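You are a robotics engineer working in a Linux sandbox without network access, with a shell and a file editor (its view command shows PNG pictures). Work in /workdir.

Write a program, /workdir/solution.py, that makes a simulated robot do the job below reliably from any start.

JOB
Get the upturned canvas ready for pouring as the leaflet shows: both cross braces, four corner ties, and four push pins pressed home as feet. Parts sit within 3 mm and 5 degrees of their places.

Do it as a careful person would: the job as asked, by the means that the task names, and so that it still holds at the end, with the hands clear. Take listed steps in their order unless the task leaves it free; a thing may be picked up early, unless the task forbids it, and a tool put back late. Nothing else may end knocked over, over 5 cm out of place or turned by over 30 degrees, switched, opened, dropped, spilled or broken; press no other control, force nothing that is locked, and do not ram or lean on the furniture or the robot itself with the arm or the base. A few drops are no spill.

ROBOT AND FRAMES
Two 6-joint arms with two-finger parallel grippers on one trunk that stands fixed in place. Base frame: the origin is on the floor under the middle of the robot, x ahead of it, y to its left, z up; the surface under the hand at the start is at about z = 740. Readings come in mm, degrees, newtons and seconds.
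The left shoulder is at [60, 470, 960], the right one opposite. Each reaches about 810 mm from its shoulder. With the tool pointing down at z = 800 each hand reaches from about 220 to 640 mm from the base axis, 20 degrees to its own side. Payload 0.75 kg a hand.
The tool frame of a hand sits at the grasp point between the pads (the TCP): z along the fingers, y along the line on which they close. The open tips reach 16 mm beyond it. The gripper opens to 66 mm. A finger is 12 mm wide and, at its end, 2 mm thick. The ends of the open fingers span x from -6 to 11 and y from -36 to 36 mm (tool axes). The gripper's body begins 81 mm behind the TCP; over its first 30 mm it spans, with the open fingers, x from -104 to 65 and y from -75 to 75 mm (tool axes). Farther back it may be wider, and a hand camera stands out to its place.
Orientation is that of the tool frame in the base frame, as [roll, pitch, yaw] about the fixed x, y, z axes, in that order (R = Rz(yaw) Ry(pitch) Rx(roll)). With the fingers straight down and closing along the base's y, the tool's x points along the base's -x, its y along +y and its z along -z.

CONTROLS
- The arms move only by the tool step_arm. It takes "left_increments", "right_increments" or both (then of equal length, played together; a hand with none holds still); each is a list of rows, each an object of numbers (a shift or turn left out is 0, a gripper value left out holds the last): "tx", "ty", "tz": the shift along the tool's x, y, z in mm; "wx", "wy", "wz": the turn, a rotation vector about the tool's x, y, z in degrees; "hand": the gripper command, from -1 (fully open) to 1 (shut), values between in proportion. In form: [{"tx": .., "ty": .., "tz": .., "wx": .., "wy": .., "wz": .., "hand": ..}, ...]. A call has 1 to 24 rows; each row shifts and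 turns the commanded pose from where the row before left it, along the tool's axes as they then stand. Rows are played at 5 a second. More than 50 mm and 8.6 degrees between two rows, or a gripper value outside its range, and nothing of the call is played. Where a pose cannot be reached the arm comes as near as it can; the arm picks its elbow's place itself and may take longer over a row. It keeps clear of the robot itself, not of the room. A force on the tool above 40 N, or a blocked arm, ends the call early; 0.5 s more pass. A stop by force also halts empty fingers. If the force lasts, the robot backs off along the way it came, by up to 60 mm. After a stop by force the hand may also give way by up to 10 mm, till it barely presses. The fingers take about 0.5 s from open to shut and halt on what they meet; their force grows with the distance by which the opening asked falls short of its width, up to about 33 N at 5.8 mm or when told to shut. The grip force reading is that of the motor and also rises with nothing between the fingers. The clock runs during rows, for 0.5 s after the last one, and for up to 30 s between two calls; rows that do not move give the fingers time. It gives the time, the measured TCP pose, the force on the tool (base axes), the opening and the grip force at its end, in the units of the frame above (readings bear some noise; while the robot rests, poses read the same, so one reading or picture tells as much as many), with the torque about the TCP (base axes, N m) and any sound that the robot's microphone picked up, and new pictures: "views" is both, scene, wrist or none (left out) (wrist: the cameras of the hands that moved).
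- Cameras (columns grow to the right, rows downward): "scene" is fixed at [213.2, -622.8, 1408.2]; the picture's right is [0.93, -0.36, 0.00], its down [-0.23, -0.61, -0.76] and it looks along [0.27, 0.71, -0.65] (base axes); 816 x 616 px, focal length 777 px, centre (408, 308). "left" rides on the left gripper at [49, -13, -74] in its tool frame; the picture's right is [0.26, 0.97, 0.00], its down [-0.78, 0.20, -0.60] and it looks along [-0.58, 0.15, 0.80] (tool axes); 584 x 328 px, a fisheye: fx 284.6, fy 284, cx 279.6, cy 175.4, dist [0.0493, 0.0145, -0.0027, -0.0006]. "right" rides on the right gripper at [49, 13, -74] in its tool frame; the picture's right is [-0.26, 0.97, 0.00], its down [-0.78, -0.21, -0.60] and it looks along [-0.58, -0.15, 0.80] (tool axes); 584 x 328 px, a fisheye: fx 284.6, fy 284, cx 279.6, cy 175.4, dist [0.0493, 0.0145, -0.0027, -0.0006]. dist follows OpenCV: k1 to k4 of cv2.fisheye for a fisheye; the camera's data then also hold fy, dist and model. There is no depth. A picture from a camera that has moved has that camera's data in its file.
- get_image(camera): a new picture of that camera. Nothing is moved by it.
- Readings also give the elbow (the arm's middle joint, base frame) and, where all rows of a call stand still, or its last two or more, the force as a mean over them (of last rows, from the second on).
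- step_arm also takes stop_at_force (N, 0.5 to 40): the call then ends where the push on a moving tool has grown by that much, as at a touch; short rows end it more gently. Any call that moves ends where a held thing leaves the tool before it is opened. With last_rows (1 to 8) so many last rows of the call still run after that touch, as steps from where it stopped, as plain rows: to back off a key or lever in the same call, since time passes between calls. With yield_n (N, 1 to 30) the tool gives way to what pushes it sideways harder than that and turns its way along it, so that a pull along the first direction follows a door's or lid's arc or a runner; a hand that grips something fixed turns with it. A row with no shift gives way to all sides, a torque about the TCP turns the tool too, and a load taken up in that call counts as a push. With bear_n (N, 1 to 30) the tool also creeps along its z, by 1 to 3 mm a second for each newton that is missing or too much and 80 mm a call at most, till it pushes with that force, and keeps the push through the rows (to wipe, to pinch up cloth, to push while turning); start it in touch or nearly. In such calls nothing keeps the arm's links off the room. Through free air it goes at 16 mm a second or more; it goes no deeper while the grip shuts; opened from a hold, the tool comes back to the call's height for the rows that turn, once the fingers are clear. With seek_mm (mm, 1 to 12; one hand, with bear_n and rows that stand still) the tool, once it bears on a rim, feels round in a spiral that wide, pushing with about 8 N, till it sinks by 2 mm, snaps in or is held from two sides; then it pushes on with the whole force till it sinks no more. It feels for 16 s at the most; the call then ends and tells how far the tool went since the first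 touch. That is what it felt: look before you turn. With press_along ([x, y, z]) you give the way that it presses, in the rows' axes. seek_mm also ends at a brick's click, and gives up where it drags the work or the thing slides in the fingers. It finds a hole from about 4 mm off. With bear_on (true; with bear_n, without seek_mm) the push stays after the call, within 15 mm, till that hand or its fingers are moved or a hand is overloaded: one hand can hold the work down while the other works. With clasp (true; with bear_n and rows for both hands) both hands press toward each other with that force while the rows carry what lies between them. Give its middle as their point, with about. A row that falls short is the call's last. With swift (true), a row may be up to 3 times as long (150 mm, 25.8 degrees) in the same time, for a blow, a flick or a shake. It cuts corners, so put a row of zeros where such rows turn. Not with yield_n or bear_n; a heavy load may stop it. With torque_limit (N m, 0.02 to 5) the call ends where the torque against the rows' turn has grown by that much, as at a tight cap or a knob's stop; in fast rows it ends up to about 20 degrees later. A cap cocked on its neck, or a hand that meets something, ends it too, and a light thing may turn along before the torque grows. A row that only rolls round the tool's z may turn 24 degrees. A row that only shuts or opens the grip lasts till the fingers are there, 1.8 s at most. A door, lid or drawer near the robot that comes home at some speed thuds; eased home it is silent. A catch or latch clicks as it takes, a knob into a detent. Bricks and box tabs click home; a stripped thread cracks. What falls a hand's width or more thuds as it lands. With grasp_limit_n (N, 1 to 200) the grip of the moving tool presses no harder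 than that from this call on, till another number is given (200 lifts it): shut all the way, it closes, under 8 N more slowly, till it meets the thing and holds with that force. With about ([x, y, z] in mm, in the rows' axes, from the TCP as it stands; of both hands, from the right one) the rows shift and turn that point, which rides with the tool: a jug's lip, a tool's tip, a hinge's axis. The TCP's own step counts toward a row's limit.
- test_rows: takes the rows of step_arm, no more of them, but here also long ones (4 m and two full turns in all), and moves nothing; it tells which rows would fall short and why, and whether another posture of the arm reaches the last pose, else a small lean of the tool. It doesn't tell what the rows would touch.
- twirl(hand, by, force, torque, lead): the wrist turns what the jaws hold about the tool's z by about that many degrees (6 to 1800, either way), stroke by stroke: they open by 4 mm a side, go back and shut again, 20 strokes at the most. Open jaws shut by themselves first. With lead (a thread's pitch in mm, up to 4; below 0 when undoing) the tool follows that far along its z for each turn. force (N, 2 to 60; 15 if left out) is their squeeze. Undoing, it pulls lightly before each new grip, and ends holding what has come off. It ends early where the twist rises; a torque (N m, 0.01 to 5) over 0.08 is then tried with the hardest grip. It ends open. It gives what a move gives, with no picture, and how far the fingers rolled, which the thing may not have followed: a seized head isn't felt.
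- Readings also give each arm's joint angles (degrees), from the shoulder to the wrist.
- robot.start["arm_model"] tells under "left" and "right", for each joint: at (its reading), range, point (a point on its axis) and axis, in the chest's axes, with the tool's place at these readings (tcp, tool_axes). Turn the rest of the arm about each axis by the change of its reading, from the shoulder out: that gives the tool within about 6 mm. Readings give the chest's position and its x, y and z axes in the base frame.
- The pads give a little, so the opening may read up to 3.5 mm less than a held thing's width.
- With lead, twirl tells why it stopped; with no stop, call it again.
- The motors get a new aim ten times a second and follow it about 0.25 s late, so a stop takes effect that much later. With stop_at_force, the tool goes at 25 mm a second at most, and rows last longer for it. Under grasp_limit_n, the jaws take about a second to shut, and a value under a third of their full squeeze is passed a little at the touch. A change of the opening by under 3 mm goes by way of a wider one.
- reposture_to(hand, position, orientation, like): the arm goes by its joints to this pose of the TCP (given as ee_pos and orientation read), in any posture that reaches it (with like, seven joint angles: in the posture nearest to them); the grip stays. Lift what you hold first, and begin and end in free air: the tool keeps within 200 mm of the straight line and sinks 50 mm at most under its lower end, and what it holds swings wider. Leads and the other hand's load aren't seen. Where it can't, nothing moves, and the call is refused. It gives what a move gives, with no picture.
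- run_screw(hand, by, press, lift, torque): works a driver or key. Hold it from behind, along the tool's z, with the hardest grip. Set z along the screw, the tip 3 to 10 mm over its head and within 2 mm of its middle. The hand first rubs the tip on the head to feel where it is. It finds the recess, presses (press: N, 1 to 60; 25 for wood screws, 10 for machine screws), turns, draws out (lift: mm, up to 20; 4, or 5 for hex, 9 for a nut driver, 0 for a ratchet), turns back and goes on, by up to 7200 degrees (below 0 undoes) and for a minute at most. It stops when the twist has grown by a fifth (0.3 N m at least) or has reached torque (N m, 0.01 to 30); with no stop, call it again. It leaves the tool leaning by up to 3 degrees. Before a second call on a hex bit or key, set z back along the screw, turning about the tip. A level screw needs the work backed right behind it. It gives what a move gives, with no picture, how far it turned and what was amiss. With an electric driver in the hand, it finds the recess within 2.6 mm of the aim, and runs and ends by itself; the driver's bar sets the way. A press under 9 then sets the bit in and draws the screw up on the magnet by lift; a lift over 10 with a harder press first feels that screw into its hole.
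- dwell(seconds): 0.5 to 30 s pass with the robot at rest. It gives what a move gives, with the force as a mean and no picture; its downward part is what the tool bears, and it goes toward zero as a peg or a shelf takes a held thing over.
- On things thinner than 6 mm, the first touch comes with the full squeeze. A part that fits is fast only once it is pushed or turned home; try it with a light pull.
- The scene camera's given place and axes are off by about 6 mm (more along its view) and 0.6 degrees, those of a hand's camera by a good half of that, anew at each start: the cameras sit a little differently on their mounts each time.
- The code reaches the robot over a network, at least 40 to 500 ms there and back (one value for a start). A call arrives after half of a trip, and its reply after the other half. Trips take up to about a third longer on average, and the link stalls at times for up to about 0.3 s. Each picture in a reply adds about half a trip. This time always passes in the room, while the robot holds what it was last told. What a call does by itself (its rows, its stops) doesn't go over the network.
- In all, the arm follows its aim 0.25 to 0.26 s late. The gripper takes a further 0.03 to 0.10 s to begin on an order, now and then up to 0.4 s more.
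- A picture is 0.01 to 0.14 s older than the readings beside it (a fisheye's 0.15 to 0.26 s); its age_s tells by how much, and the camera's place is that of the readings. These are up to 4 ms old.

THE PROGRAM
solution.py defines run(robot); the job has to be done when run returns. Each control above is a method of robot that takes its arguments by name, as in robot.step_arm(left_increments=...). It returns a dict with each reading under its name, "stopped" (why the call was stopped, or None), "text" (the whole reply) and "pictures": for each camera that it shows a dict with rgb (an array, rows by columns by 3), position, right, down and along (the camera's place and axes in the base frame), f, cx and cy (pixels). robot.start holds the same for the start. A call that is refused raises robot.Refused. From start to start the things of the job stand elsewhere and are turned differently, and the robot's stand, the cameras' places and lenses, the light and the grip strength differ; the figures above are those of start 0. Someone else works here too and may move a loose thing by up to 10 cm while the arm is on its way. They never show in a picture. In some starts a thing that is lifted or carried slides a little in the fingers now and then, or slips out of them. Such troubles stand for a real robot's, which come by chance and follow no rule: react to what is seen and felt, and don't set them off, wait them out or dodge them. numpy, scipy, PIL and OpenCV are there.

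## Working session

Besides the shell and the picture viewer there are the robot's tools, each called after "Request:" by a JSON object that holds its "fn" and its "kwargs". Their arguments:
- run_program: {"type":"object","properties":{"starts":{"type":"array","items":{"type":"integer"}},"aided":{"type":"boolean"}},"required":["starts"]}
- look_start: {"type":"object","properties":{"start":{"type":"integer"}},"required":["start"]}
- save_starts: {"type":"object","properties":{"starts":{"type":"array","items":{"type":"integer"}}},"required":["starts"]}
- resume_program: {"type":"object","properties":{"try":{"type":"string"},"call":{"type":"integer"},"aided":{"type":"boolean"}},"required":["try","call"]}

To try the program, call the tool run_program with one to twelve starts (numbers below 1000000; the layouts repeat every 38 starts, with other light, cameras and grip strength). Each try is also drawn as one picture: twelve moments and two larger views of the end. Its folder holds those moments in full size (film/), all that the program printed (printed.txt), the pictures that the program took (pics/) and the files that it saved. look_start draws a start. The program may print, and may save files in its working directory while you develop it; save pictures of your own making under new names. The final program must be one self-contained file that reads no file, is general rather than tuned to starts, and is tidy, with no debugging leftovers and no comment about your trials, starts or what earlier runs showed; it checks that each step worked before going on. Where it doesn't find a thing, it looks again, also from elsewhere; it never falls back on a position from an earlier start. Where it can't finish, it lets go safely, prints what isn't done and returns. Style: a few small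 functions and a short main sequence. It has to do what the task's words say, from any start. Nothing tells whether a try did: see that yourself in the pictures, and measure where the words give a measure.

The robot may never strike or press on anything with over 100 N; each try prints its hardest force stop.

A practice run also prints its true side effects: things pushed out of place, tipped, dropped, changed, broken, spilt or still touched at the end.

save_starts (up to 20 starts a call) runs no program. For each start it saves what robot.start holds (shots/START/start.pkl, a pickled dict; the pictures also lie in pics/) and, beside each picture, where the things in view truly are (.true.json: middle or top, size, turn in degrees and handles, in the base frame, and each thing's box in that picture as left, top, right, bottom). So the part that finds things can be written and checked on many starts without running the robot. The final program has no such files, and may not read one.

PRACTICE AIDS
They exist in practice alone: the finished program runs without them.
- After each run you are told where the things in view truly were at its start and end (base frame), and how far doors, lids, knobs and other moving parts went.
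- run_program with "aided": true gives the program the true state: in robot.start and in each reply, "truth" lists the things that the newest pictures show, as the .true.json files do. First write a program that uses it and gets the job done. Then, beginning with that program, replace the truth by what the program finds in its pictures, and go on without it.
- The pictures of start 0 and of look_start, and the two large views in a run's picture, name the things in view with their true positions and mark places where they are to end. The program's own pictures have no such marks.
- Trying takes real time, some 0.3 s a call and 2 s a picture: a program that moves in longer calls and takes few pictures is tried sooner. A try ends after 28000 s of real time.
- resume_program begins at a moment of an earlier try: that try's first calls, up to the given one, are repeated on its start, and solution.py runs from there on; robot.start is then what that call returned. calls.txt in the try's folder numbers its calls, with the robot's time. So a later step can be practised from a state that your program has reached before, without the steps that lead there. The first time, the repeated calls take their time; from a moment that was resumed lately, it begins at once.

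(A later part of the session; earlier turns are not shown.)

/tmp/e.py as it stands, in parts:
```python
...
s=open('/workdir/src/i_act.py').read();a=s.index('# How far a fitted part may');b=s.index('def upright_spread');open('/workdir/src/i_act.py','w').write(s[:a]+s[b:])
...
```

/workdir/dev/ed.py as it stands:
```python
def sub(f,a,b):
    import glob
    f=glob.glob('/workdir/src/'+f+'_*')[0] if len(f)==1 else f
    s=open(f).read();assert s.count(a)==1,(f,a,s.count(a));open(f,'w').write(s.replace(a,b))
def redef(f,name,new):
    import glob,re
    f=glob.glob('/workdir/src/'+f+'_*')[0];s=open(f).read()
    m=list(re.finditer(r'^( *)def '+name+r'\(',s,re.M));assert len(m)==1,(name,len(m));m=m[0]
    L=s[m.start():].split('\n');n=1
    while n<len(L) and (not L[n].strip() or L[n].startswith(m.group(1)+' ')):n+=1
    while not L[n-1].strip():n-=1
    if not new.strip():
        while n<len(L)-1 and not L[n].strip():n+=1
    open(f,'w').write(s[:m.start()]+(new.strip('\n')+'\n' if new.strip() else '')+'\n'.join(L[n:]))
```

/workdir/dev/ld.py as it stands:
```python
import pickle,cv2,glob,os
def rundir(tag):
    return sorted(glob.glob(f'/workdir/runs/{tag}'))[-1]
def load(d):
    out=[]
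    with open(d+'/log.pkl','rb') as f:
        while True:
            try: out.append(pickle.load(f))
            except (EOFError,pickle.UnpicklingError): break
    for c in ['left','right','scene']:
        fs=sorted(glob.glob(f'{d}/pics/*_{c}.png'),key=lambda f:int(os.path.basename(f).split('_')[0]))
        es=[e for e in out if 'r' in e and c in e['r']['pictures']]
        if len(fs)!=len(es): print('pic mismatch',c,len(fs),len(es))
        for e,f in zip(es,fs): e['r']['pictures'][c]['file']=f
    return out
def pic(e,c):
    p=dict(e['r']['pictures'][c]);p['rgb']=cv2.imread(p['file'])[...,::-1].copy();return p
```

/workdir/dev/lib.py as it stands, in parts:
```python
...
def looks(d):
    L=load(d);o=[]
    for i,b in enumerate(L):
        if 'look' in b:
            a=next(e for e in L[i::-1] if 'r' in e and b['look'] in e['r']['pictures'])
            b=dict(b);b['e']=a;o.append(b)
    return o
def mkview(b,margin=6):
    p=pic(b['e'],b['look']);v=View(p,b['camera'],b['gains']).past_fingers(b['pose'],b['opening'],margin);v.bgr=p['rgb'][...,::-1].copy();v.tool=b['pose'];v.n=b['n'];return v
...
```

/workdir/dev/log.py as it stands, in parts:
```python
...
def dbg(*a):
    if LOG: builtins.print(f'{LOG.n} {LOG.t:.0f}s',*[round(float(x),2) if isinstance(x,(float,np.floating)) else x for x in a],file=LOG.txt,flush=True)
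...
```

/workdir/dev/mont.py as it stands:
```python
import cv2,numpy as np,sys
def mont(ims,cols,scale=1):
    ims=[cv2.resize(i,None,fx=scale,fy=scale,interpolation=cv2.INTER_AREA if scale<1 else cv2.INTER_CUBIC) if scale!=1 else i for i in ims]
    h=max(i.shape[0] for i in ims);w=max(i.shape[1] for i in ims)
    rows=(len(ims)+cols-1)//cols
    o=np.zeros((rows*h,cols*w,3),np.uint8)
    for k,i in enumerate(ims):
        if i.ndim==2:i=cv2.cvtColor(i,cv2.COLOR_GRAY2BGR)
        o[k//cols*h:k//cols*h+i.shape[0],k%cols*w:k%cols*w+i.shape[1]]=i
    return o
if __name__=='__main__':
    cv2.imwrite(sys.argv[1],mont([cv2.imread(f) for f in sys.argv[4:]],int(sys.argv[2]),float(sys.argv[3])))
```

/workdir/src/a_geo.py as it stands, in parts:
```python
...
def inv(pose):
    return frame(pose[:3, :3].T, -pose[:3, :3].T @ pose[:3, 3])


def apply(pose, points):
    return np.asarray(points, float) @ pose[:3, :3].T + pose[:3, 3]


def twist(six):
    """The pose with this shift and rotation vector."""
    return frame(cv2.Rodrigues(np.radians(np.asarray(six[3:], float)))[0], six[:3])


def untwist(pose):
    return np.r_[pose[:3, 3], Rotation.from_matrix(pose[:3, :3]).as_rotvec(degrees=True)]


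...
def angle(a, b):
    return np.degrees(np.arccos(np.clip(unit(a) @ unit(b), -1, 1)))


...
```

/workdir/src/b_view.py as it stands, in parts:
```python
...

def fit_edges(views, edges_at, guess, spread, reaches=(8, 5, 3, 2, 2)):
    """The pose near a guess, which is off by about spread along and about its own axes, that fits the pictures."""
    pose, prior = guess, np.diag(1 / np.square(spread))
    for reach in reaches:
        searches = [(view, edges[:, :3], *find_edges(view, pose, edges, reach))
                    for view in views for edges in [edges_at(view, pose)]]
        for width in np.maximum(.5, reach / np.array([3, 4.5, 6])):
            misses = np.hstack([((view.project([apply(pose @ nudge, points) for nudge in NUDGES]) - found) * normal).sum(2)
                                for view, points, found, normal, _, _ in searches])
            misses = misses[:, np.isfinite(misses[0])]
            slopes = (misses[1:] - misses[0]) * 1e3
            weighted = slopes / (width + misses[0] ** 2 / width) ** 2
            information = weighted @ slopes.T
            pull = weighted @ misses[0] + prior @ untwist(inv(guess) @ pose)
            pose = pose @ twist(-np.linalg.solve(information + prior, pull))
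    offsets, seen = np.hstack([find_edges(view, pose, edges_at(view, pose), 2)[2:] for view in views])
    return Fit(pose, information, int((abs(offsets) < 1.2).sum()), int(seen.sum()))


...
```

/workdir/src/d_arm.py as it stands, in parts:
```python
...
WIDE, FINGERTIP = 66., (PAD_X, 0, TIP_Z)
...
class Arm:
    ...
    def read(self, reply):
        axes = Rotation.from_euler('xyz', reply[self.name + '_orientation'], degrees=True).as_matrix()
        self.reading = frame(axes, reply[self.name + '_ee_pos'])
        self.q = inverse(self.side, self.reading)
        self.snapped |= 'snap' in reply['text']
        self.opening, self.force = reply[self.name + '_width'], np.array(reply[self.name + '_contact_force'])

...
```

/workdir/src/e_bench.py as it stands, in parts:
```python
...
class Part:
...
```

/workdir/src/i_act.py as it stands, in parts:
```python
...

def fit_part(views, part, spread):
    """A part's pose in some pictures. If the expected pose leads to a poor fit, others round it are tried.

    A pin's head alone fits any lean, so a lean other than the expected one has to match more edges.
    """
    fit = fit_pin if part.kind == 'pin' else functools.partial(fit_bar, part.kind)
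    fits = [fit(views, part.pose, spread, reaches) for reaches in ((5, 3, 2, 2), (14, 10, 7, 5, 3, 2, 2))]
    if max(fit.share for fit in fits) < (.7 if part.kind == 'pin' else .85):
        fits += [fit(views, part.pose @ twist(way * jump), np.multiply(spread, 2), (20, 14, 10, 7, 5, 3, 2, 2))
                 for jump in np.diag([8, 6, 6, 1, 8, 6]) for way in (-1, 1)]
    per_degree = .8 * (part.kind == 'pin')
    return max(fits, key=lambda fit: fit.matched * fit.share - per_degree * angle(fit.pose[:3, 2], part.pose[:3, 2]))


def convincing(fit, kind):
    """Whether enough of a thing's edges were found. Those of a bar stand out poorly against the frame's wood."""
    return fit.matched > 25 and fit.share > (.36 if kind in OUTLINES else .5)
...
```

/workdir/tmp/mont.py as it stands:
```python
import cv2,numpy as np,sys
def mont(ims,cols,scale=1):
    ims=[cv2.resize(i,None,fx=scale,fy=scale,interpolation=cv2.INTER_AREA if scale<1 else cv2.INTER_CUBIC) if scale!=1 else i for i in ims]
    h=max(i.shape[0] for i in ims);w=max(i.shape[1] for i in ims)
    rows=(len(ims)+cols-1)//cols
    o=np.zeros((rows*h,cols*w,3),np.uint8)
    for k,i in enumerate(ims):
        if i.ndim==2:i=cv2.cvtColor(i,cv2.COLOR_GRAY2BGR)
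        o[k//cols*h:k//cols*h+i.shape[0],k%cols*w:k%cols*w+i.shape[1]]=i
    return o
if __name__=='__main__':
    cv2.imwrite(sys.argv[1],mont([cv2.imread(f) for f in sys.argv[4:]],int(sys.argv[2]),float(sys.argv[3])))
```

```bash
cd /workdir && grep -vE " cross " runs/052_start148/dbg.txt | awk '$1>=56 && $1<=90' | cut -c1-150 | head -40; echo ...;  grep -vE " cross " runs/052_start148/dbg.txt | awk '$1>=195 && $1<=292' | cut -c1-150 | tail -45
```

```text
57 133s sight lower brace 192 0.92 [ 0.03 -0.56  2.91  1.44  1.94  0.05]
57 133s PLAN lower brace left True 0.0 [437.85 243.92 752.64] [436.25  98.06 759.  ] 5.9 8.0
60 140s sight lower brace 181 0.98 [-3.22 -0.4   1.45  0.72  3.48 -0.05]
60 140s PLAN lower brace left True 0.0 [441.13 244.29 753.97] [436.25  98.06 759.  ] 6.64 8.0
63 147s sight lower brace 181 1.0 [-6.12 -0.6  -0.05  1.58  2.71 -0.  ]
63 147s PLAN lower brace left True 0.01 [435.01 243.73 753.78] [436.25  98.06 759.  ] 6.78 8.0
66 154s sight lower brace 183 0.99 [-6.24 -0.58  0.36  2.24  2.84 -0.04]
66 154s PLAN lower brace left True 0.0 [441.26 244.26 754.01] [436.25  98.06 759.  ] 6.57 8.0
69 160s sight lower brace 181 1.0 [-6.43 -0.52 -0.12  1.62  2.86 -0.02]
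69 160s PLAN lower brace left True 0.0 [434.83 243.79 753.73] [436.25  98.06 759.  ] 6.67 8.0
72 167s sight lower brace 180 0.98 [-6.22 -0.4   0.32  1.3   2.86  0.07]
72 167s PLAN lower brace left True 0.0 [441.06 244.13 753.9 ] [436.25  98.06 759.  ] 6.53 8.0
75 174s sight lower brace 183 1.0 [-6.42 -0.37 -0.03  1.23  2.92  0.01]
75 174s PLAN lower brace left True 0.0 [434.64 243.81 753.71] [436.25  98.06 759.  ] 6.61 8.0
78 181s sight lower brace 181 0.99 [-6.56 -0.7   0.3   1.08  2.94  0.02]
78 181s PLAN lower brace left True 0.0 [441.21 244.46 753.85] [436.25  98.06 759.  ] 6.5 8.0
81 188s sight lower brace 183 1.0 [-6.72 -0.64 -0.24  0.69  2.85 -0.07]
81 188s PLAN lower brace left True 0.0 [434.5  243.87 753.44] [436.25  98.06 759.  ] 6.68 8.0
84 195s sight lower brace 181 1.0 [-6.65 -0.37  0.69  0.9   2.8   0.07]
84 195s PLAN lower brace left True 0.0 [441.17 244.18 753.97] [436.25  98.06 759.  ] 6.56 8.0
87 202s sight lower brace 182 0.99 [-6.56 -0.55 -0.07  1.1   2.83 -0.08]
87 202s PLAN lower brace left True 0.0 [434.61 243.67 753.74] [436.25  98.06 759.  ] 6.65 8.0
90 209s sight lower brace 180 0.98 [-6.48 -0.5   0.31  1.56  2.77  0.05]
90 209s PLAN lower brace left True 0.0 [441.1  244.12 753.9 ] [436.25  98.06 759.  ] 6.69 8.0
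...
199 442s firm 18.9 11.03
199 442s lined [  2.27  -5.76 -24.81   0.11] [-0.4   5.48]
208 451s held 18.9 112 0.82 [ 0.04 -0.   -0.31 -0.9   0.33 -0.01]
208 451s canvas 241 0.98 [-0.08  0.13 -0.04 -0.03 -0.01 -0.04]
208 451s lined [ 0.35 -0.33  0.74  0.14] [0.18 0.84]
214 457s down [-0.29  0.24 -1.33 -0.57  0.04 -0.03] [-3.8  4.6  4.8]
218 463s viewpoints left 3.27
220 470s canvas 424 0.98 [-0.24 -0.28  0.03  0.08 -0.22 -0.03]
222 475s canvas 378 0.98 [ 0.62 -0.13 -0.29 -0.19  0.17  0.05]
222 475s CHECK lower brace 311 0.85 [-1.39 -0.04  0.37 -0.07  0.39  0.02] 
222 475s PLAN upper brace left True 0.01 [436.61 291.83 750.65] [437.09  97.49 758.84] 8.34 8.01
224 479s sight upper brace 211 0.99 [ 1.49  0.17 -0.86 -4.53  0.12 -0.11]
227 482s sight upper brace 176 0.99 [ 0.17 -0.72  3.56  1.8  -0.23 -0.01]
227 482s PLAN upper brace left True 0.06 [438.29 291.62 753.39] [437.09  97.49 758.84] 9.11 8.01
229 485s sight upper brace 205 0.96 [-0.01  0.44 -2.76 -5.29  0.16  0.09]
232 488s sight upper brace 191 0.94 [-0.34 -0.43 -0.86 -6.64 -0.12 -0.1 ]
236 492s at [-0.74 -0.2  -0.63  0.04] [0.2 0.6 1.6]
237 493s shut 19.2 20.0
239 495s held 18.9 91 0.89 [ 1.03 -0.72  2.72  0.22 -0.04 -0.2 ]
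239 495s firm 18.9 8.04
239 495s stand [0. 0.] 22.2 22.2
242 502s held 18.9 106 0.83 [-8.    0.1  -1.36 -0.06 -0.13 -0.01]
242 502s canvas 276 0.98 [-0.35  0.32  0.31  0.05 -0.03 -0.13]
242 502s firm 18.9 8.18
242 502s lined [ -8.46  -1.6  -28.97  -0.18] [-0.53 -0.29]
250 510s held 18.9 94 0.89 [ 0.   -0.13  0.84  0.05  0.04 -0.06]
250 510s canvas 201 0.99 [ 0.04  0.08  0.15 -0.01 -0.02  0.02]
250 510s lined [ 0.31 -0.07 -0.53  0.09] [-0.36  0.27]
259 518s down [-0.86  0.29  3.05 -0.38  0.39 -0.03] [-1.7  2.5  8.4]
259 518s MISSED
261 521s stand [0. 0.] 18.27 18.27
263 523s held 18.9 104 0.84 [ 0.    0.4   2.11 -1.33 -4.45  0.2 ]
263 523s canvas 226 0.98 [ 0.08 -0.29 -0.14  0.02  0.04 -0.05]
263 523s firm 18.9 12.64
263 523s lined [  3.74  -0.21 -31.08  -0.39] [-1.69 -4.59]
271 531s held 18.9 88 0.87 [-0.01 -0.1   0.38 -1.25 -0.06 -0.04]
271 531s canvas 193 0.97 [ 0.1  -0.03  0.04 -0.02 -0.01 -0.03]
271 531s lined [ 0.59  0.39 -0.21  0.04] [-1.23 -0.03]
280 540s down [-2.33  0.7   2.19 -1.33  0.58  0.17] [-1.4  3.8  7.3]
284 545s viewpoints left 1.99
286 552s canvas 407 0.98 [-0.13 -0.23  0.18  0.16 -0.03  0.2 ]
288 557s canvas 397 0.98 [ 0.33 -0.91 -0.29 -0.1  -0.05 -0.15]
288 557s CHECK upper brace 294 0.87 [-4.15 -0.43  5.64 -0.01  2.96  0.11] 
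288 557s TROUBLE the upper brace is not in its place
290 563s calshot 485 0.98 [436.7   96.9  764.16  -0.03  -0.02  -0.7 ]
```

```bash
cd /workdir && grep -vE " cross " runs/052_start139/dbg.txt | awk '$1>=56 && $1<=92' | cut -c1-150 | grep -v " pin" | head -40; grep -vE " cross " runs/052_start140/dbg.txt | awk '$1<=37' | cut -c1-150 | head -30
```

```text
59 118s board 0.59 [488. -44.] 1.0
59 118s leaflet 0.6 [648.53 -73.2  740.  ]
59 118s bar upper brace 0.98 0.96 [486.44 100.78 749.9 ] [-0.01 -0.02] 0
59 118s bar upper brace 0.98 0.85 [485.45 148.6  750.4 ] [-0.01 -0.  ] 0
59 118s bar tie 0.94 0.98 [ 598.95 -240.51  750.2 ] [ 0. -0.] 90
59 118s bar tie 0.9 0.96 [ 514.18 -243.1   749.8 ] [-0.01 -0.  ] 93
59 118s bar tie 0.85 0.88 [ 364.69 -257.12  750.28] [-0. -0.] 90
59 118s bar tie 0.83 0.91 [ 410.23 -243.82  750.06] [0. 0.] 93
59 118s lap [0.34 0.51 0.4  0.39]
59 118s lap [0.01 0.02 0.01 0.02]
59 118s red 0.96 [636.  54.] 749
59 118s red 0.93 [360. 164.] 749
59 118s red 0.92 [372. 212.] 756
59 118s red 0.89 [338. -42.] 749
59 118s red 0.85 [622.  54.] 765
59 118s PLAN lower brace left True 3.07 [486.44 100.78 749.9 ] [486.87 -45.53 759.  ] 31.32 32.0
61 138s sight lower brace 126 0.75 [-10.54   4.17  -2.48 -15.75  -0.74   0.23]
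61 138s TROUBLE no lower brace can be reached
66 147s calshot 572 0.99 [487.35 -45.81 764.58  -0.17  -0.03   0.32]
88 187s board 0.66 [486. -44.] 0.5
88 187s leaflet 0.6 [655.29 -76.52 740.  ]
88 187s bar upper brace 0.99 0.94 [485.63 148.71 750.44] [-0.01 -0.04] 0
88 187s bar upper brace 0.96 0.81 [456.16 103.21 750.83] [-0.   -0.01] 0
88 187s bar tie 0.91 0.98 [ 599.54 -240.83  748.71] [-0.  0.] 90
88 187s bar tie 0.9 0.99 [ 514.13 -242.95  750.49] [0.   0.01] 90
88 187s bar tie 0.88 0.94 [ 410.31 -243.71  750.25] [0.   0.01] 93
88 187s bar tie 0.87 1.0 [ 364.27 -257.15  749.86] [-0.  0.] 90
88 187s lap [0.01 0.01 0.01 0.25]
88 187s lap [0.5  5.49 0.33 0.52]
88 187s red 0.95 [636.  52.] 749
88 187s red 0.93 [362. 160.] 749
88 187s red 0.93 [378. 210.] 749
88 187s red 0.9 [340. -58.] 749
88 187s red 0.78 [632.  78.] 774
88 187s PLAN lower brace left True 2.86 [456.16 103.21 750.83] [487.35 -45.81 759.  ] 31.81 32.0
90 201s sight lower brace 175 0.99 [-2.59 -0.41 -0.15 -0.09  0.09 -0.22]
3 6s calshot 554 0.99 [491.28 -50.52 759.38  -1.24   0.22   2.99]
5 9s calshot 446 0.98 [491.76 -41.8  767.18  -1.29  -0.19   2.48]
7 12s calshot 415 0.99 [446.45 -51.14 764.24   0.24   0.17   1.36]
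9 15s calshot 456 0.96 [519.51 -85.52 755.     0.84  -1.58  -2.49]
11 20s calshot 399 0.91 [512.92 -88.19 765.52  -1.36  -1.22  -2.3 ]
13 24s calshot 522 0.99 [ 445.07 -124.28  749.28   -1.87    1.1     2.43]
15 28s calshot 479 0.97 [475.56 -43.95 760.87  -2.48  -2.75  -4.1 ]
17 32s calshot 458 0.99 [456.18 -65.3  760.11   1.63  -1.05  -1.41]
19 38s calshot 449 0.99 [449.54 -66.64 764.06  -0.61   0.03  -2.39]
22 48s calshot 531 0.97 [459.15 -54.61 760.66  -2.11  -2.15   0.01]
24 52s calshot 457 0.98 [451.66 -39.88 767.76  -0.48   1.3   -2.02]
26 56s calshot 463 0.97 [460.11 -46.14 762.78   0.92  -0.32  -1.55]
26 56s skip [  40  -10 -155  190] [ 54.69  23.02 111.23 -67.69  15.3  -84.92]
28 61s calshot 431 0.97 [464.8  -45.91 763.74   0.16   0.04  -0.92]
30 65s calshot 408 0.99 [465.5  -46.94 763.99   0.07   0.12  -0.89]
32 69s calshot 482 0.96 [466.08 -47.24 764.33   0.03   0.1   -0.88]
34 74s calshot 456 0.99 [463.92 -47.61 763.87  -0.07   0.04  -0.96]
36 80s calshot 470 0.97 [464.27 -47.68 764.16   0.     0.06  -0.94]
36 80s cal [464.23 -47.5  764.     0.     0.    -0.96] 55.91 17
36 80s TROUBLE the canvas was not seen well enough
```

```bash
cd /workdir/dev && cat ov.py | head -30; python3 ov.py 052_start148 232,239,242,250,263,271 3 150,0,450,328 2
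```

```text
from lib import *
import sys
def fitsof(d):
    o={}
    for e in load(d):
        if 'fit' in e:o.setdefault(e['n'],[]).append((e['kind'],e['fit']))
        if 'study' in e:o.setdefault(e['n'],[]).append(('pin',e['study']))
    return o
def draw(v,F,k=2):
    im=cv2.resize(v.bgr,None,fx=k,fy=k,interpolation=cv2.INTER_CUBIC)
    for kind,P in F:
        if kind=='pin':drawpin(v,P,im,k=k);continue
        E=canvas_edges(v,P) if kind=='canvas' else bar_edges(kind,v,P)
        _,_,off,seen=find_edges(v,P,E,2)
        for u,o,s in zip(v.project(apply(P,E[:,:3])),off,seen):
            if s:cv2.circle(im,tuple((((u+.5)*k-.5)*16).astype(int).tolist()),14,((0,255,0) if kind!='canvas' else (255,120,0)) if abs(o)<1.2 else (255,0,255),-1,cv2.LINE_AA,4)
    return im
if __name__=='__main__':
    d=rundir(sys.argv[1]);F=fitsof(d);B=looks(d);ims=[]
    box=[int(x) for x in sys.argv[4].split(',')] if len(sys.argv)>4 else [100,0,470,280];k=float(sys.argv[5]) if len(sys.argv)>5 else 2
    for n in map(int,sys.argv[2].split(',')):
        b=min(B,key=lambda b:abs(b['n']-abs(n)));im=draw(mkview(b),F.get(b['n'],[]) if n>0 else [],k)[int(box[1]*k):int(box[3]*k),int(box[0]*k):int(box[2]*k)].copy();cv2.putText(im,str(b['n']),(5,20),0,.6,(0,255,255),2);ims.append(im)
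    cv2.imwrite('/workdir/tmp/a.jpg',mont(ims,int(sys.argv[3]) if len(sys.argv)>3 else 2))
```

View /workdir/tmp/a.jpg

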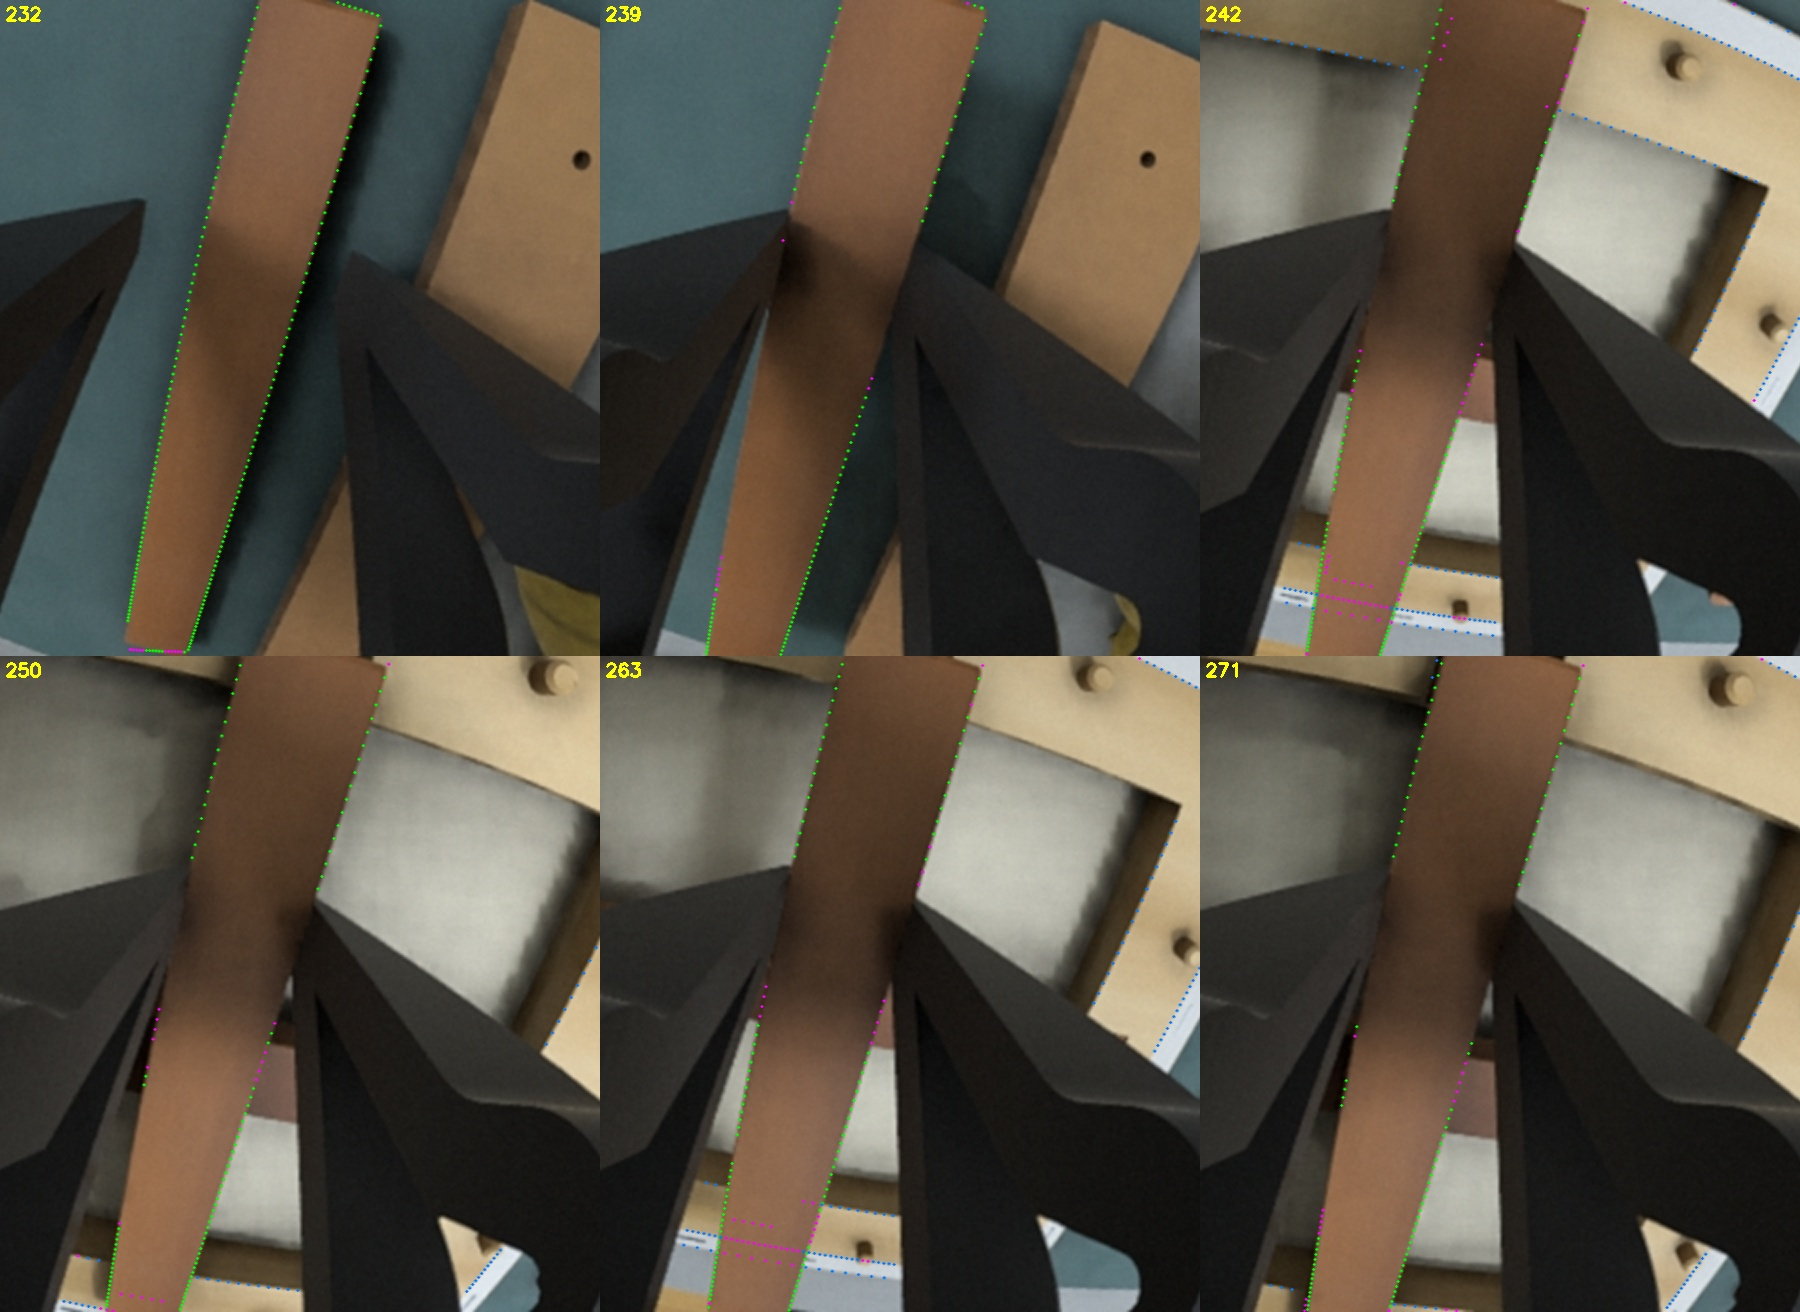

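```bash
cd /workdir/dev && cat > _p.py <<'E'
from ed import *
sub('b','''def fit_edges(views, edges_at, guess, spread, reaches=(8, 5, 3, 2, 2)):
    """The pose near a guess, which is off by about spread along and about its own axes, that fits the pictures."""
    pose, prior = guess, np.diag(1 / np.square(spread))''','''def fit_edges(views, edges_at, guess, spread, reaches=(8, 5, 3, 2, 2)):
    """The pose near a guess, which is off by about spread along and about its own axes, that fits the pictures."""
    pose, prior = guess, np.diag(1 / np.square(spread))''')
redef('i','fit_part','''def fit_part(views, part, spread):
    """A part's pose in some pictures. If the expected pose leads to a poor fit, others round it are tried.

    A pin's head alone fits any lean, so a lean other than the expected one has to match more edges.
    A bar whose ends are out of sight is taken to lie lengthwise as expected.
    """
    fit = fit_pin if part.kind == 'pin' else functools.partial(fit_bar, part.kind)
    fits = [fit(views, part.pose, spread, reaches) for reaches in ((5, 3, 2, 2), (14, 10, 7, 5, 3, 2, 2))]
    if max(fit.share for fit in fits) < (.7 if part.kind == 'pin' else .85):
        others = [fit(views, part.pose @ twist(way * jump), np.multiply(spread, 2), (20, 14, 10, 7, 5, 3, 2, 2))
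                  for jump in np.diag([8, 6, 6, 1, 8, 6]) for way in (-1, 1)]
        fits += [other for other in others if part.kind == 'pin' or other.information[0, 0] > 30
                 or abs((inv(part.pose) @ other.pose)[0, 3]) < 2]
    per_degree = .8 * (part.kind == 'pin')
    return max(fits, key=lambda fit: fit.matched * fit.share - per_degree * angle(fit.pose[:3, 2], part.pose[:3, 2]))
''')
E
python3 _p.py; rm _p.py; cat > t21.py <<'E'
from lib import *
import re,sys
for f in sorted(glob.glob('/workdir/runs/0[45][27]_*/dbg.txt')):
    d=f[:-8];L=open(f).read().split('\n');lk={b['n']:b for b in looks(d)};F={(e['n'],e['kind']):e['fit'] for e in load(d) if 'fit' in e};kind=None;s=d[-12:]
    for l in L:
        if ' PLAN ' in l:kind=re.search('PLAN (.*?) (left|right)',l)[1]
        if kind and 'brace' in kind and 'MISSED' in l:s+=' MISS'
        if kind and 'brace' in kind and 'TROUBLE' in l:s+=' TR'
        if kind and 'brace' in kind and 'CHECK' in l:s+=' |'
        if ' held ' in l and kind!='pin':
            n=int(l.split()[0]);dl=np.array(l.split('[')[1].split(']')[0].split(),float);g=F[n,kind]@inv(twist(dl));v=mkview(lk[n])
            if kind=='tie' and abs(dl[0])<2:continue
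            fit=fit_part([v],Part(kind,g),(2,.7,2,1,3,1));new=untwist(inv(g)@fit.pose)
            if 'brace' in kind:s+=f' {-apply(inv(fit.pose)@v.tool,FINGERTIP)[0]:.0f}:{fit.information[0,0]:.0f}'
            if abs(new[0]-dl[0])>1:s+=f'<{kind} {n} {dl[0]}->{new[0]:.1f}>'
    print(s[:230])
E
python3 t21.py
```

```text
042_start102 51:782 51:711 51:648 | 47:506 47:423 46:650 46:786 46:660 |
042_start103 51:537 45:727 52:375 52:441 | TR 47:203 47:219 46:306 45:286 45:220 |
042_start104 45:554 46:430 46:467 | 55:550 55:477 55:607 |
042_start105 45:392 46:417 46:412 | 46:651 47:689 47:674 |
042_start106 49:736 50:692 50:515 | TR 53:598 53:621 53:538 |
042_start107 47:328 47:536 47:653 | 46:723 46:577 46:679 |
042_start108 46:587 46:22 46:425 | 53:720 54:631 54:686 |
042_start109 47:80 49:688 49:672 | 52:794 52:485 53:617 52:787 TR 51:797 51:643 51:803 |
042_start110 47:787 47:554 47:576 | 46:578 46:508 46:533 |
042_start111 46:431 46:826 46:708 46:548 | 56:606 52:630<upper brace 120 0.38->-3.9> 56:548 |
042_start112 47:43 50:779 50:738 | 57:578 57:555 57:509 |
042_start113 56:365 54:348 56:411 | 58:448 59:257 59:351 59:386 |Traceback (most recent call last):
  File "/workdir/dev/t21.py", line 11, in <module>
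    n=int(l.split()[0]);dl=np.array(l.split('[')[1].split(']')[0].split(),float);g=F[n,kind]@inv(twist(dl));v=mkview(lk[n])
                           ~~~~~~~~^^^^^^^^^^^^^^^^^^^^^^^^^^^^^^^^^^^^^^^^^^^^^
ValueError: could not convert string to float: "'stopped"
```

```bash
cd /workdir/dev && sed -i "s/if ' held ' in l and/if 's held ' in l and/; s#0\[45\]\[27\]_\*/dbg.txt')):#0[45][27]_*/dbg.txt'))[12:]:#" t21.py && python3 t21.py
```

```text
047_start114 46:697 46:637 46:453 | 45:654 TR TR TR TR TR TR TR TR TR TR TR TR TR TR
047_start115 46:628 44:721 46:589 46:641 | 59:382 59:180 58:358 |
047_start116 46:592 46:572 46:519 | 56:607 57:588 56:542 |
047_start117 47:85<lower brace 68 3.54->0.8> 50:480<lower brace 70 1.82->0.1> 51:418 | 54:748 54:761 54:787 53:815 53:795 |
047_start118 46:681 47:694 47:608 | 46:284 46:380 46:364 MISS 46:394 46:402<upper brace 137 -2.23->0.2> 46:410<upper brace 143 -3.87->2.6> 39:387 MISS 40:325 46:334 46:350 MISS 46:350 46:365 MISS 46:359 46:350 MISS 47:360 TR 44:67
047_start119 44:87 45:46 46:287 | TR 45:223 47:406 47:429 |
047_start120 49:624 48:60 49:447 | 45:13 51:760 51:628 |
047_start121 46:88 50:641 50:621 50:545 | 57:646 58:408 57:537 |
047_start122 46:701 46:588 46:545 | 46:537 46:657 46:435 46:562 |
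047_start123 46:382 46:447 46:382 | 45:669 45:635 45:678 |
047_start124 47:654 46:55 48:478 48:445 | 46:623 47:602 47:634 47:595 |
047_start125 50:779 50:243 50:510 50:450 50:357 | 56:718 56:437 56:659 |
052_start126 50:372 51:465 50:527 | 53:765 53:698 53:562 |
052_start138 46:692 44:632 46:462 46:540 46:513 46:483 46:466 47:663 46:417 | 46:578 47:523 47:435 47:553 MISS 47:506 47:480 MISS 47:450 47:385 |
052_start139 TR 46:698 41:814 46:653 46:407 | 58:451 49:633 60:303<upper brace 170 8.59->10.5> 58:312 58:378 58:480 58:460 58:245 58:377 |
052_start140 46:656 45:685 46:495 | 58:376 58:286 58:359 |
052_start141 48:729 43:889 48:703 48:599 | 46:287 46:291 47:693 47:732 47:701 |
052_start142 47:81 50:456 50:467 | 56:785 56:545 58:624 |
052_start143 46:428 46:383 46:448 | 46:745 46:714 46:669 |
052_start144 46:837 46:776 46:770 | 46:745 47:680 47:671 |
052_start145 46:471 46:367 46:343 | 45:586 45:654 47:663 |
052_start146 46:558 46:468 46:485 | 46:718 47:754 46:667 |
052_start147 45:512 45:568 45:508 | 45:566 46:594 46:518 |
052_start148 46:64 49:567 49:474 | 46:152 46:49<upper brace 242 -8.0->-0.2> 38:0 MISS 39:0 39:0 | TR 46:93 46:96 46:0 |
```

```bash
cd /workdir && grep -E "held|down|MISS|CHECK|PLAN|TROUBLE" runs/052_start138/dbg.txt | awk '$1<=200' | cut -c1-130; echo; grep -E "held|down|MISS|CHECK|PLAN|TROUBLE" runs/047_start118/dbg.txt | awk '$1>=90 && $1<=300' | cut -c1-130;echo; grep -E "held|down|MISS|CHECK|PLAN|TROUBLE" runs/052_start139/dbg.txt | awk '$1>=140 && $1<=225' | cut -c1-130
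```

```text
57 144s PLAN lower brace left True 1.87 [481.07  99.07 750.42] [450.59 -53.9  759.  ] 24.17 24.0
70 181s held 18.8 105 0.78 [-0.89  0.28 -0.52  1.12  0.54  0.51]
72 187s held 18.8 116 0.81 [-1.87 -0.03 -0.15  0.15 -0.35 -0.03]
80 198s held 18.8 113 0.86 [ 1.82 -1.85  4.9   0.26 -3.52 -1.36]
92 213s held 18.8 112 0.78 [-0.3   2.07 -2.85 -0.51  1.03  1.62]
99 223s held 18.8 109 0.81 [ 0.21 -1.56  4.46 -0.24 -3.81 -1.33]
108 234s held 18.8 108 0.82 [ 0.02 -0.99  4.34 -1.74 -4.26 -0.91]
116 245s held 18.8 117 0.76 [-0.37  2.81 -3.71 -0.01  1.37  2.19]
118 248s held 18.8 111 0.77 [ 0.6  -0.01 -0.04 -1.04 -0.96 -0.19]
126 259s held 18.8 111 0.77 [-0.66 -0.03  0.07  0.72  0.81  0.1 ]
135 271s down [-0.39 -0.32 -0.76  0.27  0.79  0.08] [-6.2  5.6  2.9]
146 302s CHECK lower brace 316 0.91 [-1.1  -0.33  0.16 -0.02  0.3  -0.19] 
146 302s PLAN upper brace left True 5.29 [480.97 147.02 752.39] [450.66 -53.94 759.1 ] 30.95 32.06
151 314s PLAN upper brace left True 4.75 [482.02 146.93 750.95] [450.66 -53.94 759.1 ] 31.37 32.06
163 332s held 18.8 123 0.98 [-0.19 -0.25 -0.79 -0.18  0.07 -0.15]
165 336s held 18.8 123 0.93 [ 0.4   0.17 -0.31 -0.12 -0.06  0.05]
172 345s held 18.8 121 0.91 [ 0.05  0.05  0.09  0.44 -0.08  0.12]
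180 357s held 18.8 122 0.95 [-0.03  0.09 -0.09  0.29 -0.08  0.  ]
193 373s down [ 0.88 -1.79  7.37 -0.15 -0.57 -0.21] [-2.5  5.4  7. ]
193 373s MISSED
197 379s held 18.8 125 0.98 [ 0.12  0.04 -0.72 -0.5   0.95  0.17]

94 208s CHECK lower brace 296 0.79 [ 0.6  -0.46  0.35 -0.4  -0.03  0.  ] 
94 208s PLAN upper brace left True 1.03 [436.28 202.39 750.36] [437.33   7.88 759.01] 32.77 32.08
104 224s held 18.8 80 0.99 [-0.06 -0.15 -0.52  0.98  0.27  0.3 ]
107 232s held 18.8 91 0.85 [-0.28  0.02 -0.64  1.48 -0.25 -0.14]
114 239s held 18.8 78 0.93 [ 0.27 -0.09  0.44  0.18 -0.05 -0.07]
124 248s down [-0.93  0.94  6.46  0.23  0.48 -0.2 ] [-3.5  4.6  9.7]
124 248s MISSED
128 252s held 18.7 89 0.84 [-0.45 -0.27 -2.02 -0.39  2.29 -0.43]
137 261s held 18.7 77 0.9 [-2.23 -0.19  1.12  0.02 -0.61 -0.13]
143 266s held 18.7 80 0.85 [-3.87  0.04 -0.19 -0.25  0.28  0.06]
152 274s held 18.7 80 0.89 [-0.75 -0.07  0.28 -0.05 -0.32 -0.06]
163 284s down [-0.68  0.59  4.88  0.03  0.27  0.19] [-2.3  4.2  6.6]
163 284s MISSED
167 289s held 18.7 100 0.84 [ 0.31  0.34  1.59 -0.21 -3.84  0.32]
175 296s held 18.7 80 1.0 [ 6.76 -0.15  0.7  -0.51 -0.3  -0.08]
181 304s held 18.7 78 0.97 [-0.09 -0.08  0.4  -0.17 -0.48 -0.08]
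188 310s down [-1.81  1.87 10.7   0.38 -0.23  0.07] [0.3 0.3 4.4]
188 310s MISSED
192 314s held 18.7 88 0.84 [-0.21  0.23 -0.83 -0.01  0.07  0.1 ]
202 324s held 18.7 77 0.96 [ 0.36 -0.02  0.31 -0.01  0.25  0.07]
217 338s down [-1.5   1.03  6.09  0.27  0.45  0.28] [-1.9  1.9  8.3]
217 338s MISSED
221 342s held 18.7 91 0.83 [-0.11 -0.21 -1.34  0.33  1.71 -0.32]
229 350s held 18.7 78 0.97 [ 0.07 -0.06  0.46 -0.21 -0.28 -0.01]
241 360s down [-0.36 -0.13  4.1  -0.26  0.06 -0.15] [-3.7  4.8  5.5]
241 360s MISSED
246 371s held 18.7 79 0.99 [ 0.49  0.24  1.37 -0.58 -0.79  0.45]
255 381s TROUBLE the upper brace would not go in
282 432s PLAN upper brace left True 4.2 [435.22 201.37 749.51] [437.87   7.24 759.  ] 8.61 8.0
295 467s held 18.9 134 0.94 [-1.37  0.    1.49  1.24  0.45  0.34]
298 475s held 18.8 162 0.9 [ 0.11 -0.23 -1.61 -0.75  1.58 -0.35]

141 267s CHECK lower brace 319 0.9 [-1.29 -0.09 -0.06 -0.01  0.23 -0.32] 
141 267s PLAN upper brace left True 9.51 [485.63 148.71 750.44] [486.47 -45.49 758.86] 31.65 31.93
156 286s held 18.8 77 0.96 [ 1.53  0.17  0.15 -0.08 -0.31  0.25]
158 289s held 18.8 95 0.8 [-8.81 -0.21  0.52 -1.13 -0.31 -0.33]
170 300s held 18.8 104 0.87 [ 8.59 -0.02  2.11  0.32 -2.18  0.06]
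185 314s held 18.8 107 0.88 [ 0.14  0.08  1.32 -0.1  -1.58 -0.06]
193 322s held 18.8 112 0.93 [-0.05 -0.04  0.05  0.28  0.05  0.02]
202 330s held 18.8 111 0.93 [-0.22 -0.12  0.12  0.47  0.1  -0.  ]
214 340s held 18.8 112 0.93 [ 0.27  0.07 -0.18 -0.   -0.07 -0.02]
216 342s held 18.8 98 0.87 [ 0.13  0.04 -0.08 -0.29  0.    0.03]
225 350s held 18.8 111 0.93 [-0.34 -0.09  0.14  0.19  0.05 -0.05]
```

```bash
cd /workdir && cat > dev/dr.py <<'E'
import sys,re,glob
for f in sorted(glob.glob(f'/workdir/runs/{sys.argv[1]}_*/dbg.txt')):
    seq=[];out=[]
    for l in open(f):
        if ' draw ' in l:
            n=[float(x) for x in re.findall(r'-?\d+\.?\d*',l)];seq.append((n[1],-n[4],n[8],(n[2]**2+n[3]**2)**.5))
        elif seq: out.append(seq);seq=[]
    for s in out:print(f[-20:-8],len(s),' '.join(f'{t-s[0][0]:.0f}s:{h:.1f}/{f:.1f}' for t,h,f,_ in s[-10:]),f'side {max(x[3] for x in s):.1f}')
E
python3 dev/dr.py 052; grep -vE " cross | bar | red | lap " runs/052_start148/dbg.txt | awk '$1>=590' | grep -E "PLAN|firm|shut" | cut -c1-130 | head -50
```

```text
052_start126 12 2s:0.0/-2.2 3s:0.0/-2.7 4s:0.4/-6.1 5s:1.0/-5.4 36s:1.7/-4.9 37s:1.8/-6.1 69s:6.7/-5.8 101s:7.9/-5.3 132s:9.9/-6.5 164s:14.4/-1.3 side 1.8
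052_start140 23 12s:5.2/-4.4 13s:5.5/-5.2 14s:7.9/-3.1 15s:13.4/-3.1 16s:11.0/-2.7 17s:10.6/-2.6 18s:10.5/-2.5 19s:11.5/-3.1 19s:13.8/-2.8 20s:14.0/-2.5 side 8.1
052_start145 13 4s:0.1/-2.3 5s:0.1/-4.5 6s:0.3/-6.4 38s:1.5/-4.8 70s:3.4/-6.3 101s:5.2/-7.0 133s:9.4/-1.6 134s:11.6/-1.4 136s:13.0/-2.3 137s:15.4/-2.1 side 1.4
052_start146 11 1s:0.1/2.3 2s:0.1/0.5 3s:0.2/-1.9 4s:0.3/-3.4 4s:1.1/-5.3 6s:1.2/-5.9 37s:3.7/-7.0 69s:6.8/-6.8 70s:7.7/-6.1 101s:12.2/-7.5 side 1.7
052_start146 1 0s:18.6/-2.5 side 4.7
052_start147 29 19s:3.8/-3.5 20s:4.3/-4.4 21s:4.5/-4.1 22s:4.7/-3.4 23s:4.8/-3.7 24s:5.8/-4.6 25s:7.2/-4.7 26s:8.2/-4.9 27s:10.1/-3.8 28s:16.1/-2.4 side 13.4
590 1046s PLAN pin left True 14.66 [561.25 126.62 761.96] [533.45 192.11 778.31] 17.43 20.05
594 1058s PLAN pin left True 16.96 [560.86 126.87 761.36] [533.45 192.11 778.31] 18.83 20.05
610 1085s shut 12.4 18
612 1088s firm 12.4 22.84
624 1102s PLAN pin left True 17.62 [562.38 125.06 761.36] [533.45 192.11 778.31] 12.56 35.05
629 1119s PLAN pin left True 15.29 [562.19 123.54 761.55] [533.45 192.11 778.31] 13.22 35.05
642 1140s shut 16.2 18
644 1143s firm 16.2 34.74
647 1150s firm 16.2 34.85
676 1184s PLAN pin left False 7.86 [282.8  322.46 748.5 ] [364.48 -74.38 754.5 ] 38.94 40.0
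681 1208s PLAN pin left False 8.52 [275.84 236.76 748.5 ] [329.48 -74.08 754.5 ] 12.95 12.0
687 1238s PLAN pin left False 8.52 [276.77 237.65 748.5 ] [329.48 -74.08 754.5 ] 13.11 12.0
697 1264s shut 11.1 18
707 1279s PLAN pin right True 0.93 [329.28 -72.85 754.5 ] [532.21   7.81 778.82] 40.0 49.92
718 1298s shut 13.0 18
720 1300s firm 13.0 49.5
723 1307s firm 12.7 49.64
757 1364s PLAN pin left True 5.57 [283.32 322.91 748.5 ] [349.85 192.73 779.03] 41.28 49.99
770 1385s shut 13.2 18
772 1387s firm 13.0 51.88
775 1394s firm 13.0 51.32
802 1431s PLAN pin left False 7.34 [620.44 461.79 748.55] [542.52 274.08 754.5 ] 1.27 0.0
806 1449s PLAN pin left False 7.22 [621.51 461.86 748.5 ] [542.52 274.08 754.5 ] 0.28 0.0
820 1475s shut 10.8 18
832 1493s PLAN pin left True 2.57 [541.71 273.96 754.5 ] [349.14   8.05 778.35] 45.0 44.97
835 1501s PLAN pin left True 3.57 [535.87 274.01 754.48] [349.14   8.05 778.35] 45.32 44.97
846 1513s shut 13.2 18
848 1515s firm 13.2 38.47
858 1527s PLAN pin left False 7.48 [537.22 273.94 754.48] [364.48 -74.38 754.5 ] 25.32 25.0
862 1550s PLAN pin left False 7.87 [539.81 273.37 753.36] [364.48 -74.38 754.5 ] 25.57 25.0
872 1573s shut 11.6 18
884 1596s PLAN pin right True 0.0 [364.35 -72.87 754.5 ] [349.14   8.05 778.35] 40.0 50.0
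898 1619s shut 13.2 18
900 1622s firm 13.2 40.55
916 1639s PLAN pin right True 4.25 [364.41 -72.76 754.5 ] [349.14   8.05 778.35] 40.0 50.03
921 1653s PLAN pin right True 4.92 [363.8  -78.54 753.45] [349.14   8.05 778.35] 40.65 50.03
933 1675s shut 13.2 18
935 1677s firm 13.2 39.83
946 1690s PLAN pin right True 5.3 [364.24 -77.6  753.45] [349.14   8.05 778.35] 55.65 35.01
951 1705s PLAN pin right True 5.7 [364.41 -71.18 753.57] [349.14   8.05 778.35] 55.8 35.01
962 1722s shut 16.5 18
964 1724s firm 16.5 34.49
966 1729s firm 16.5 34.45
```

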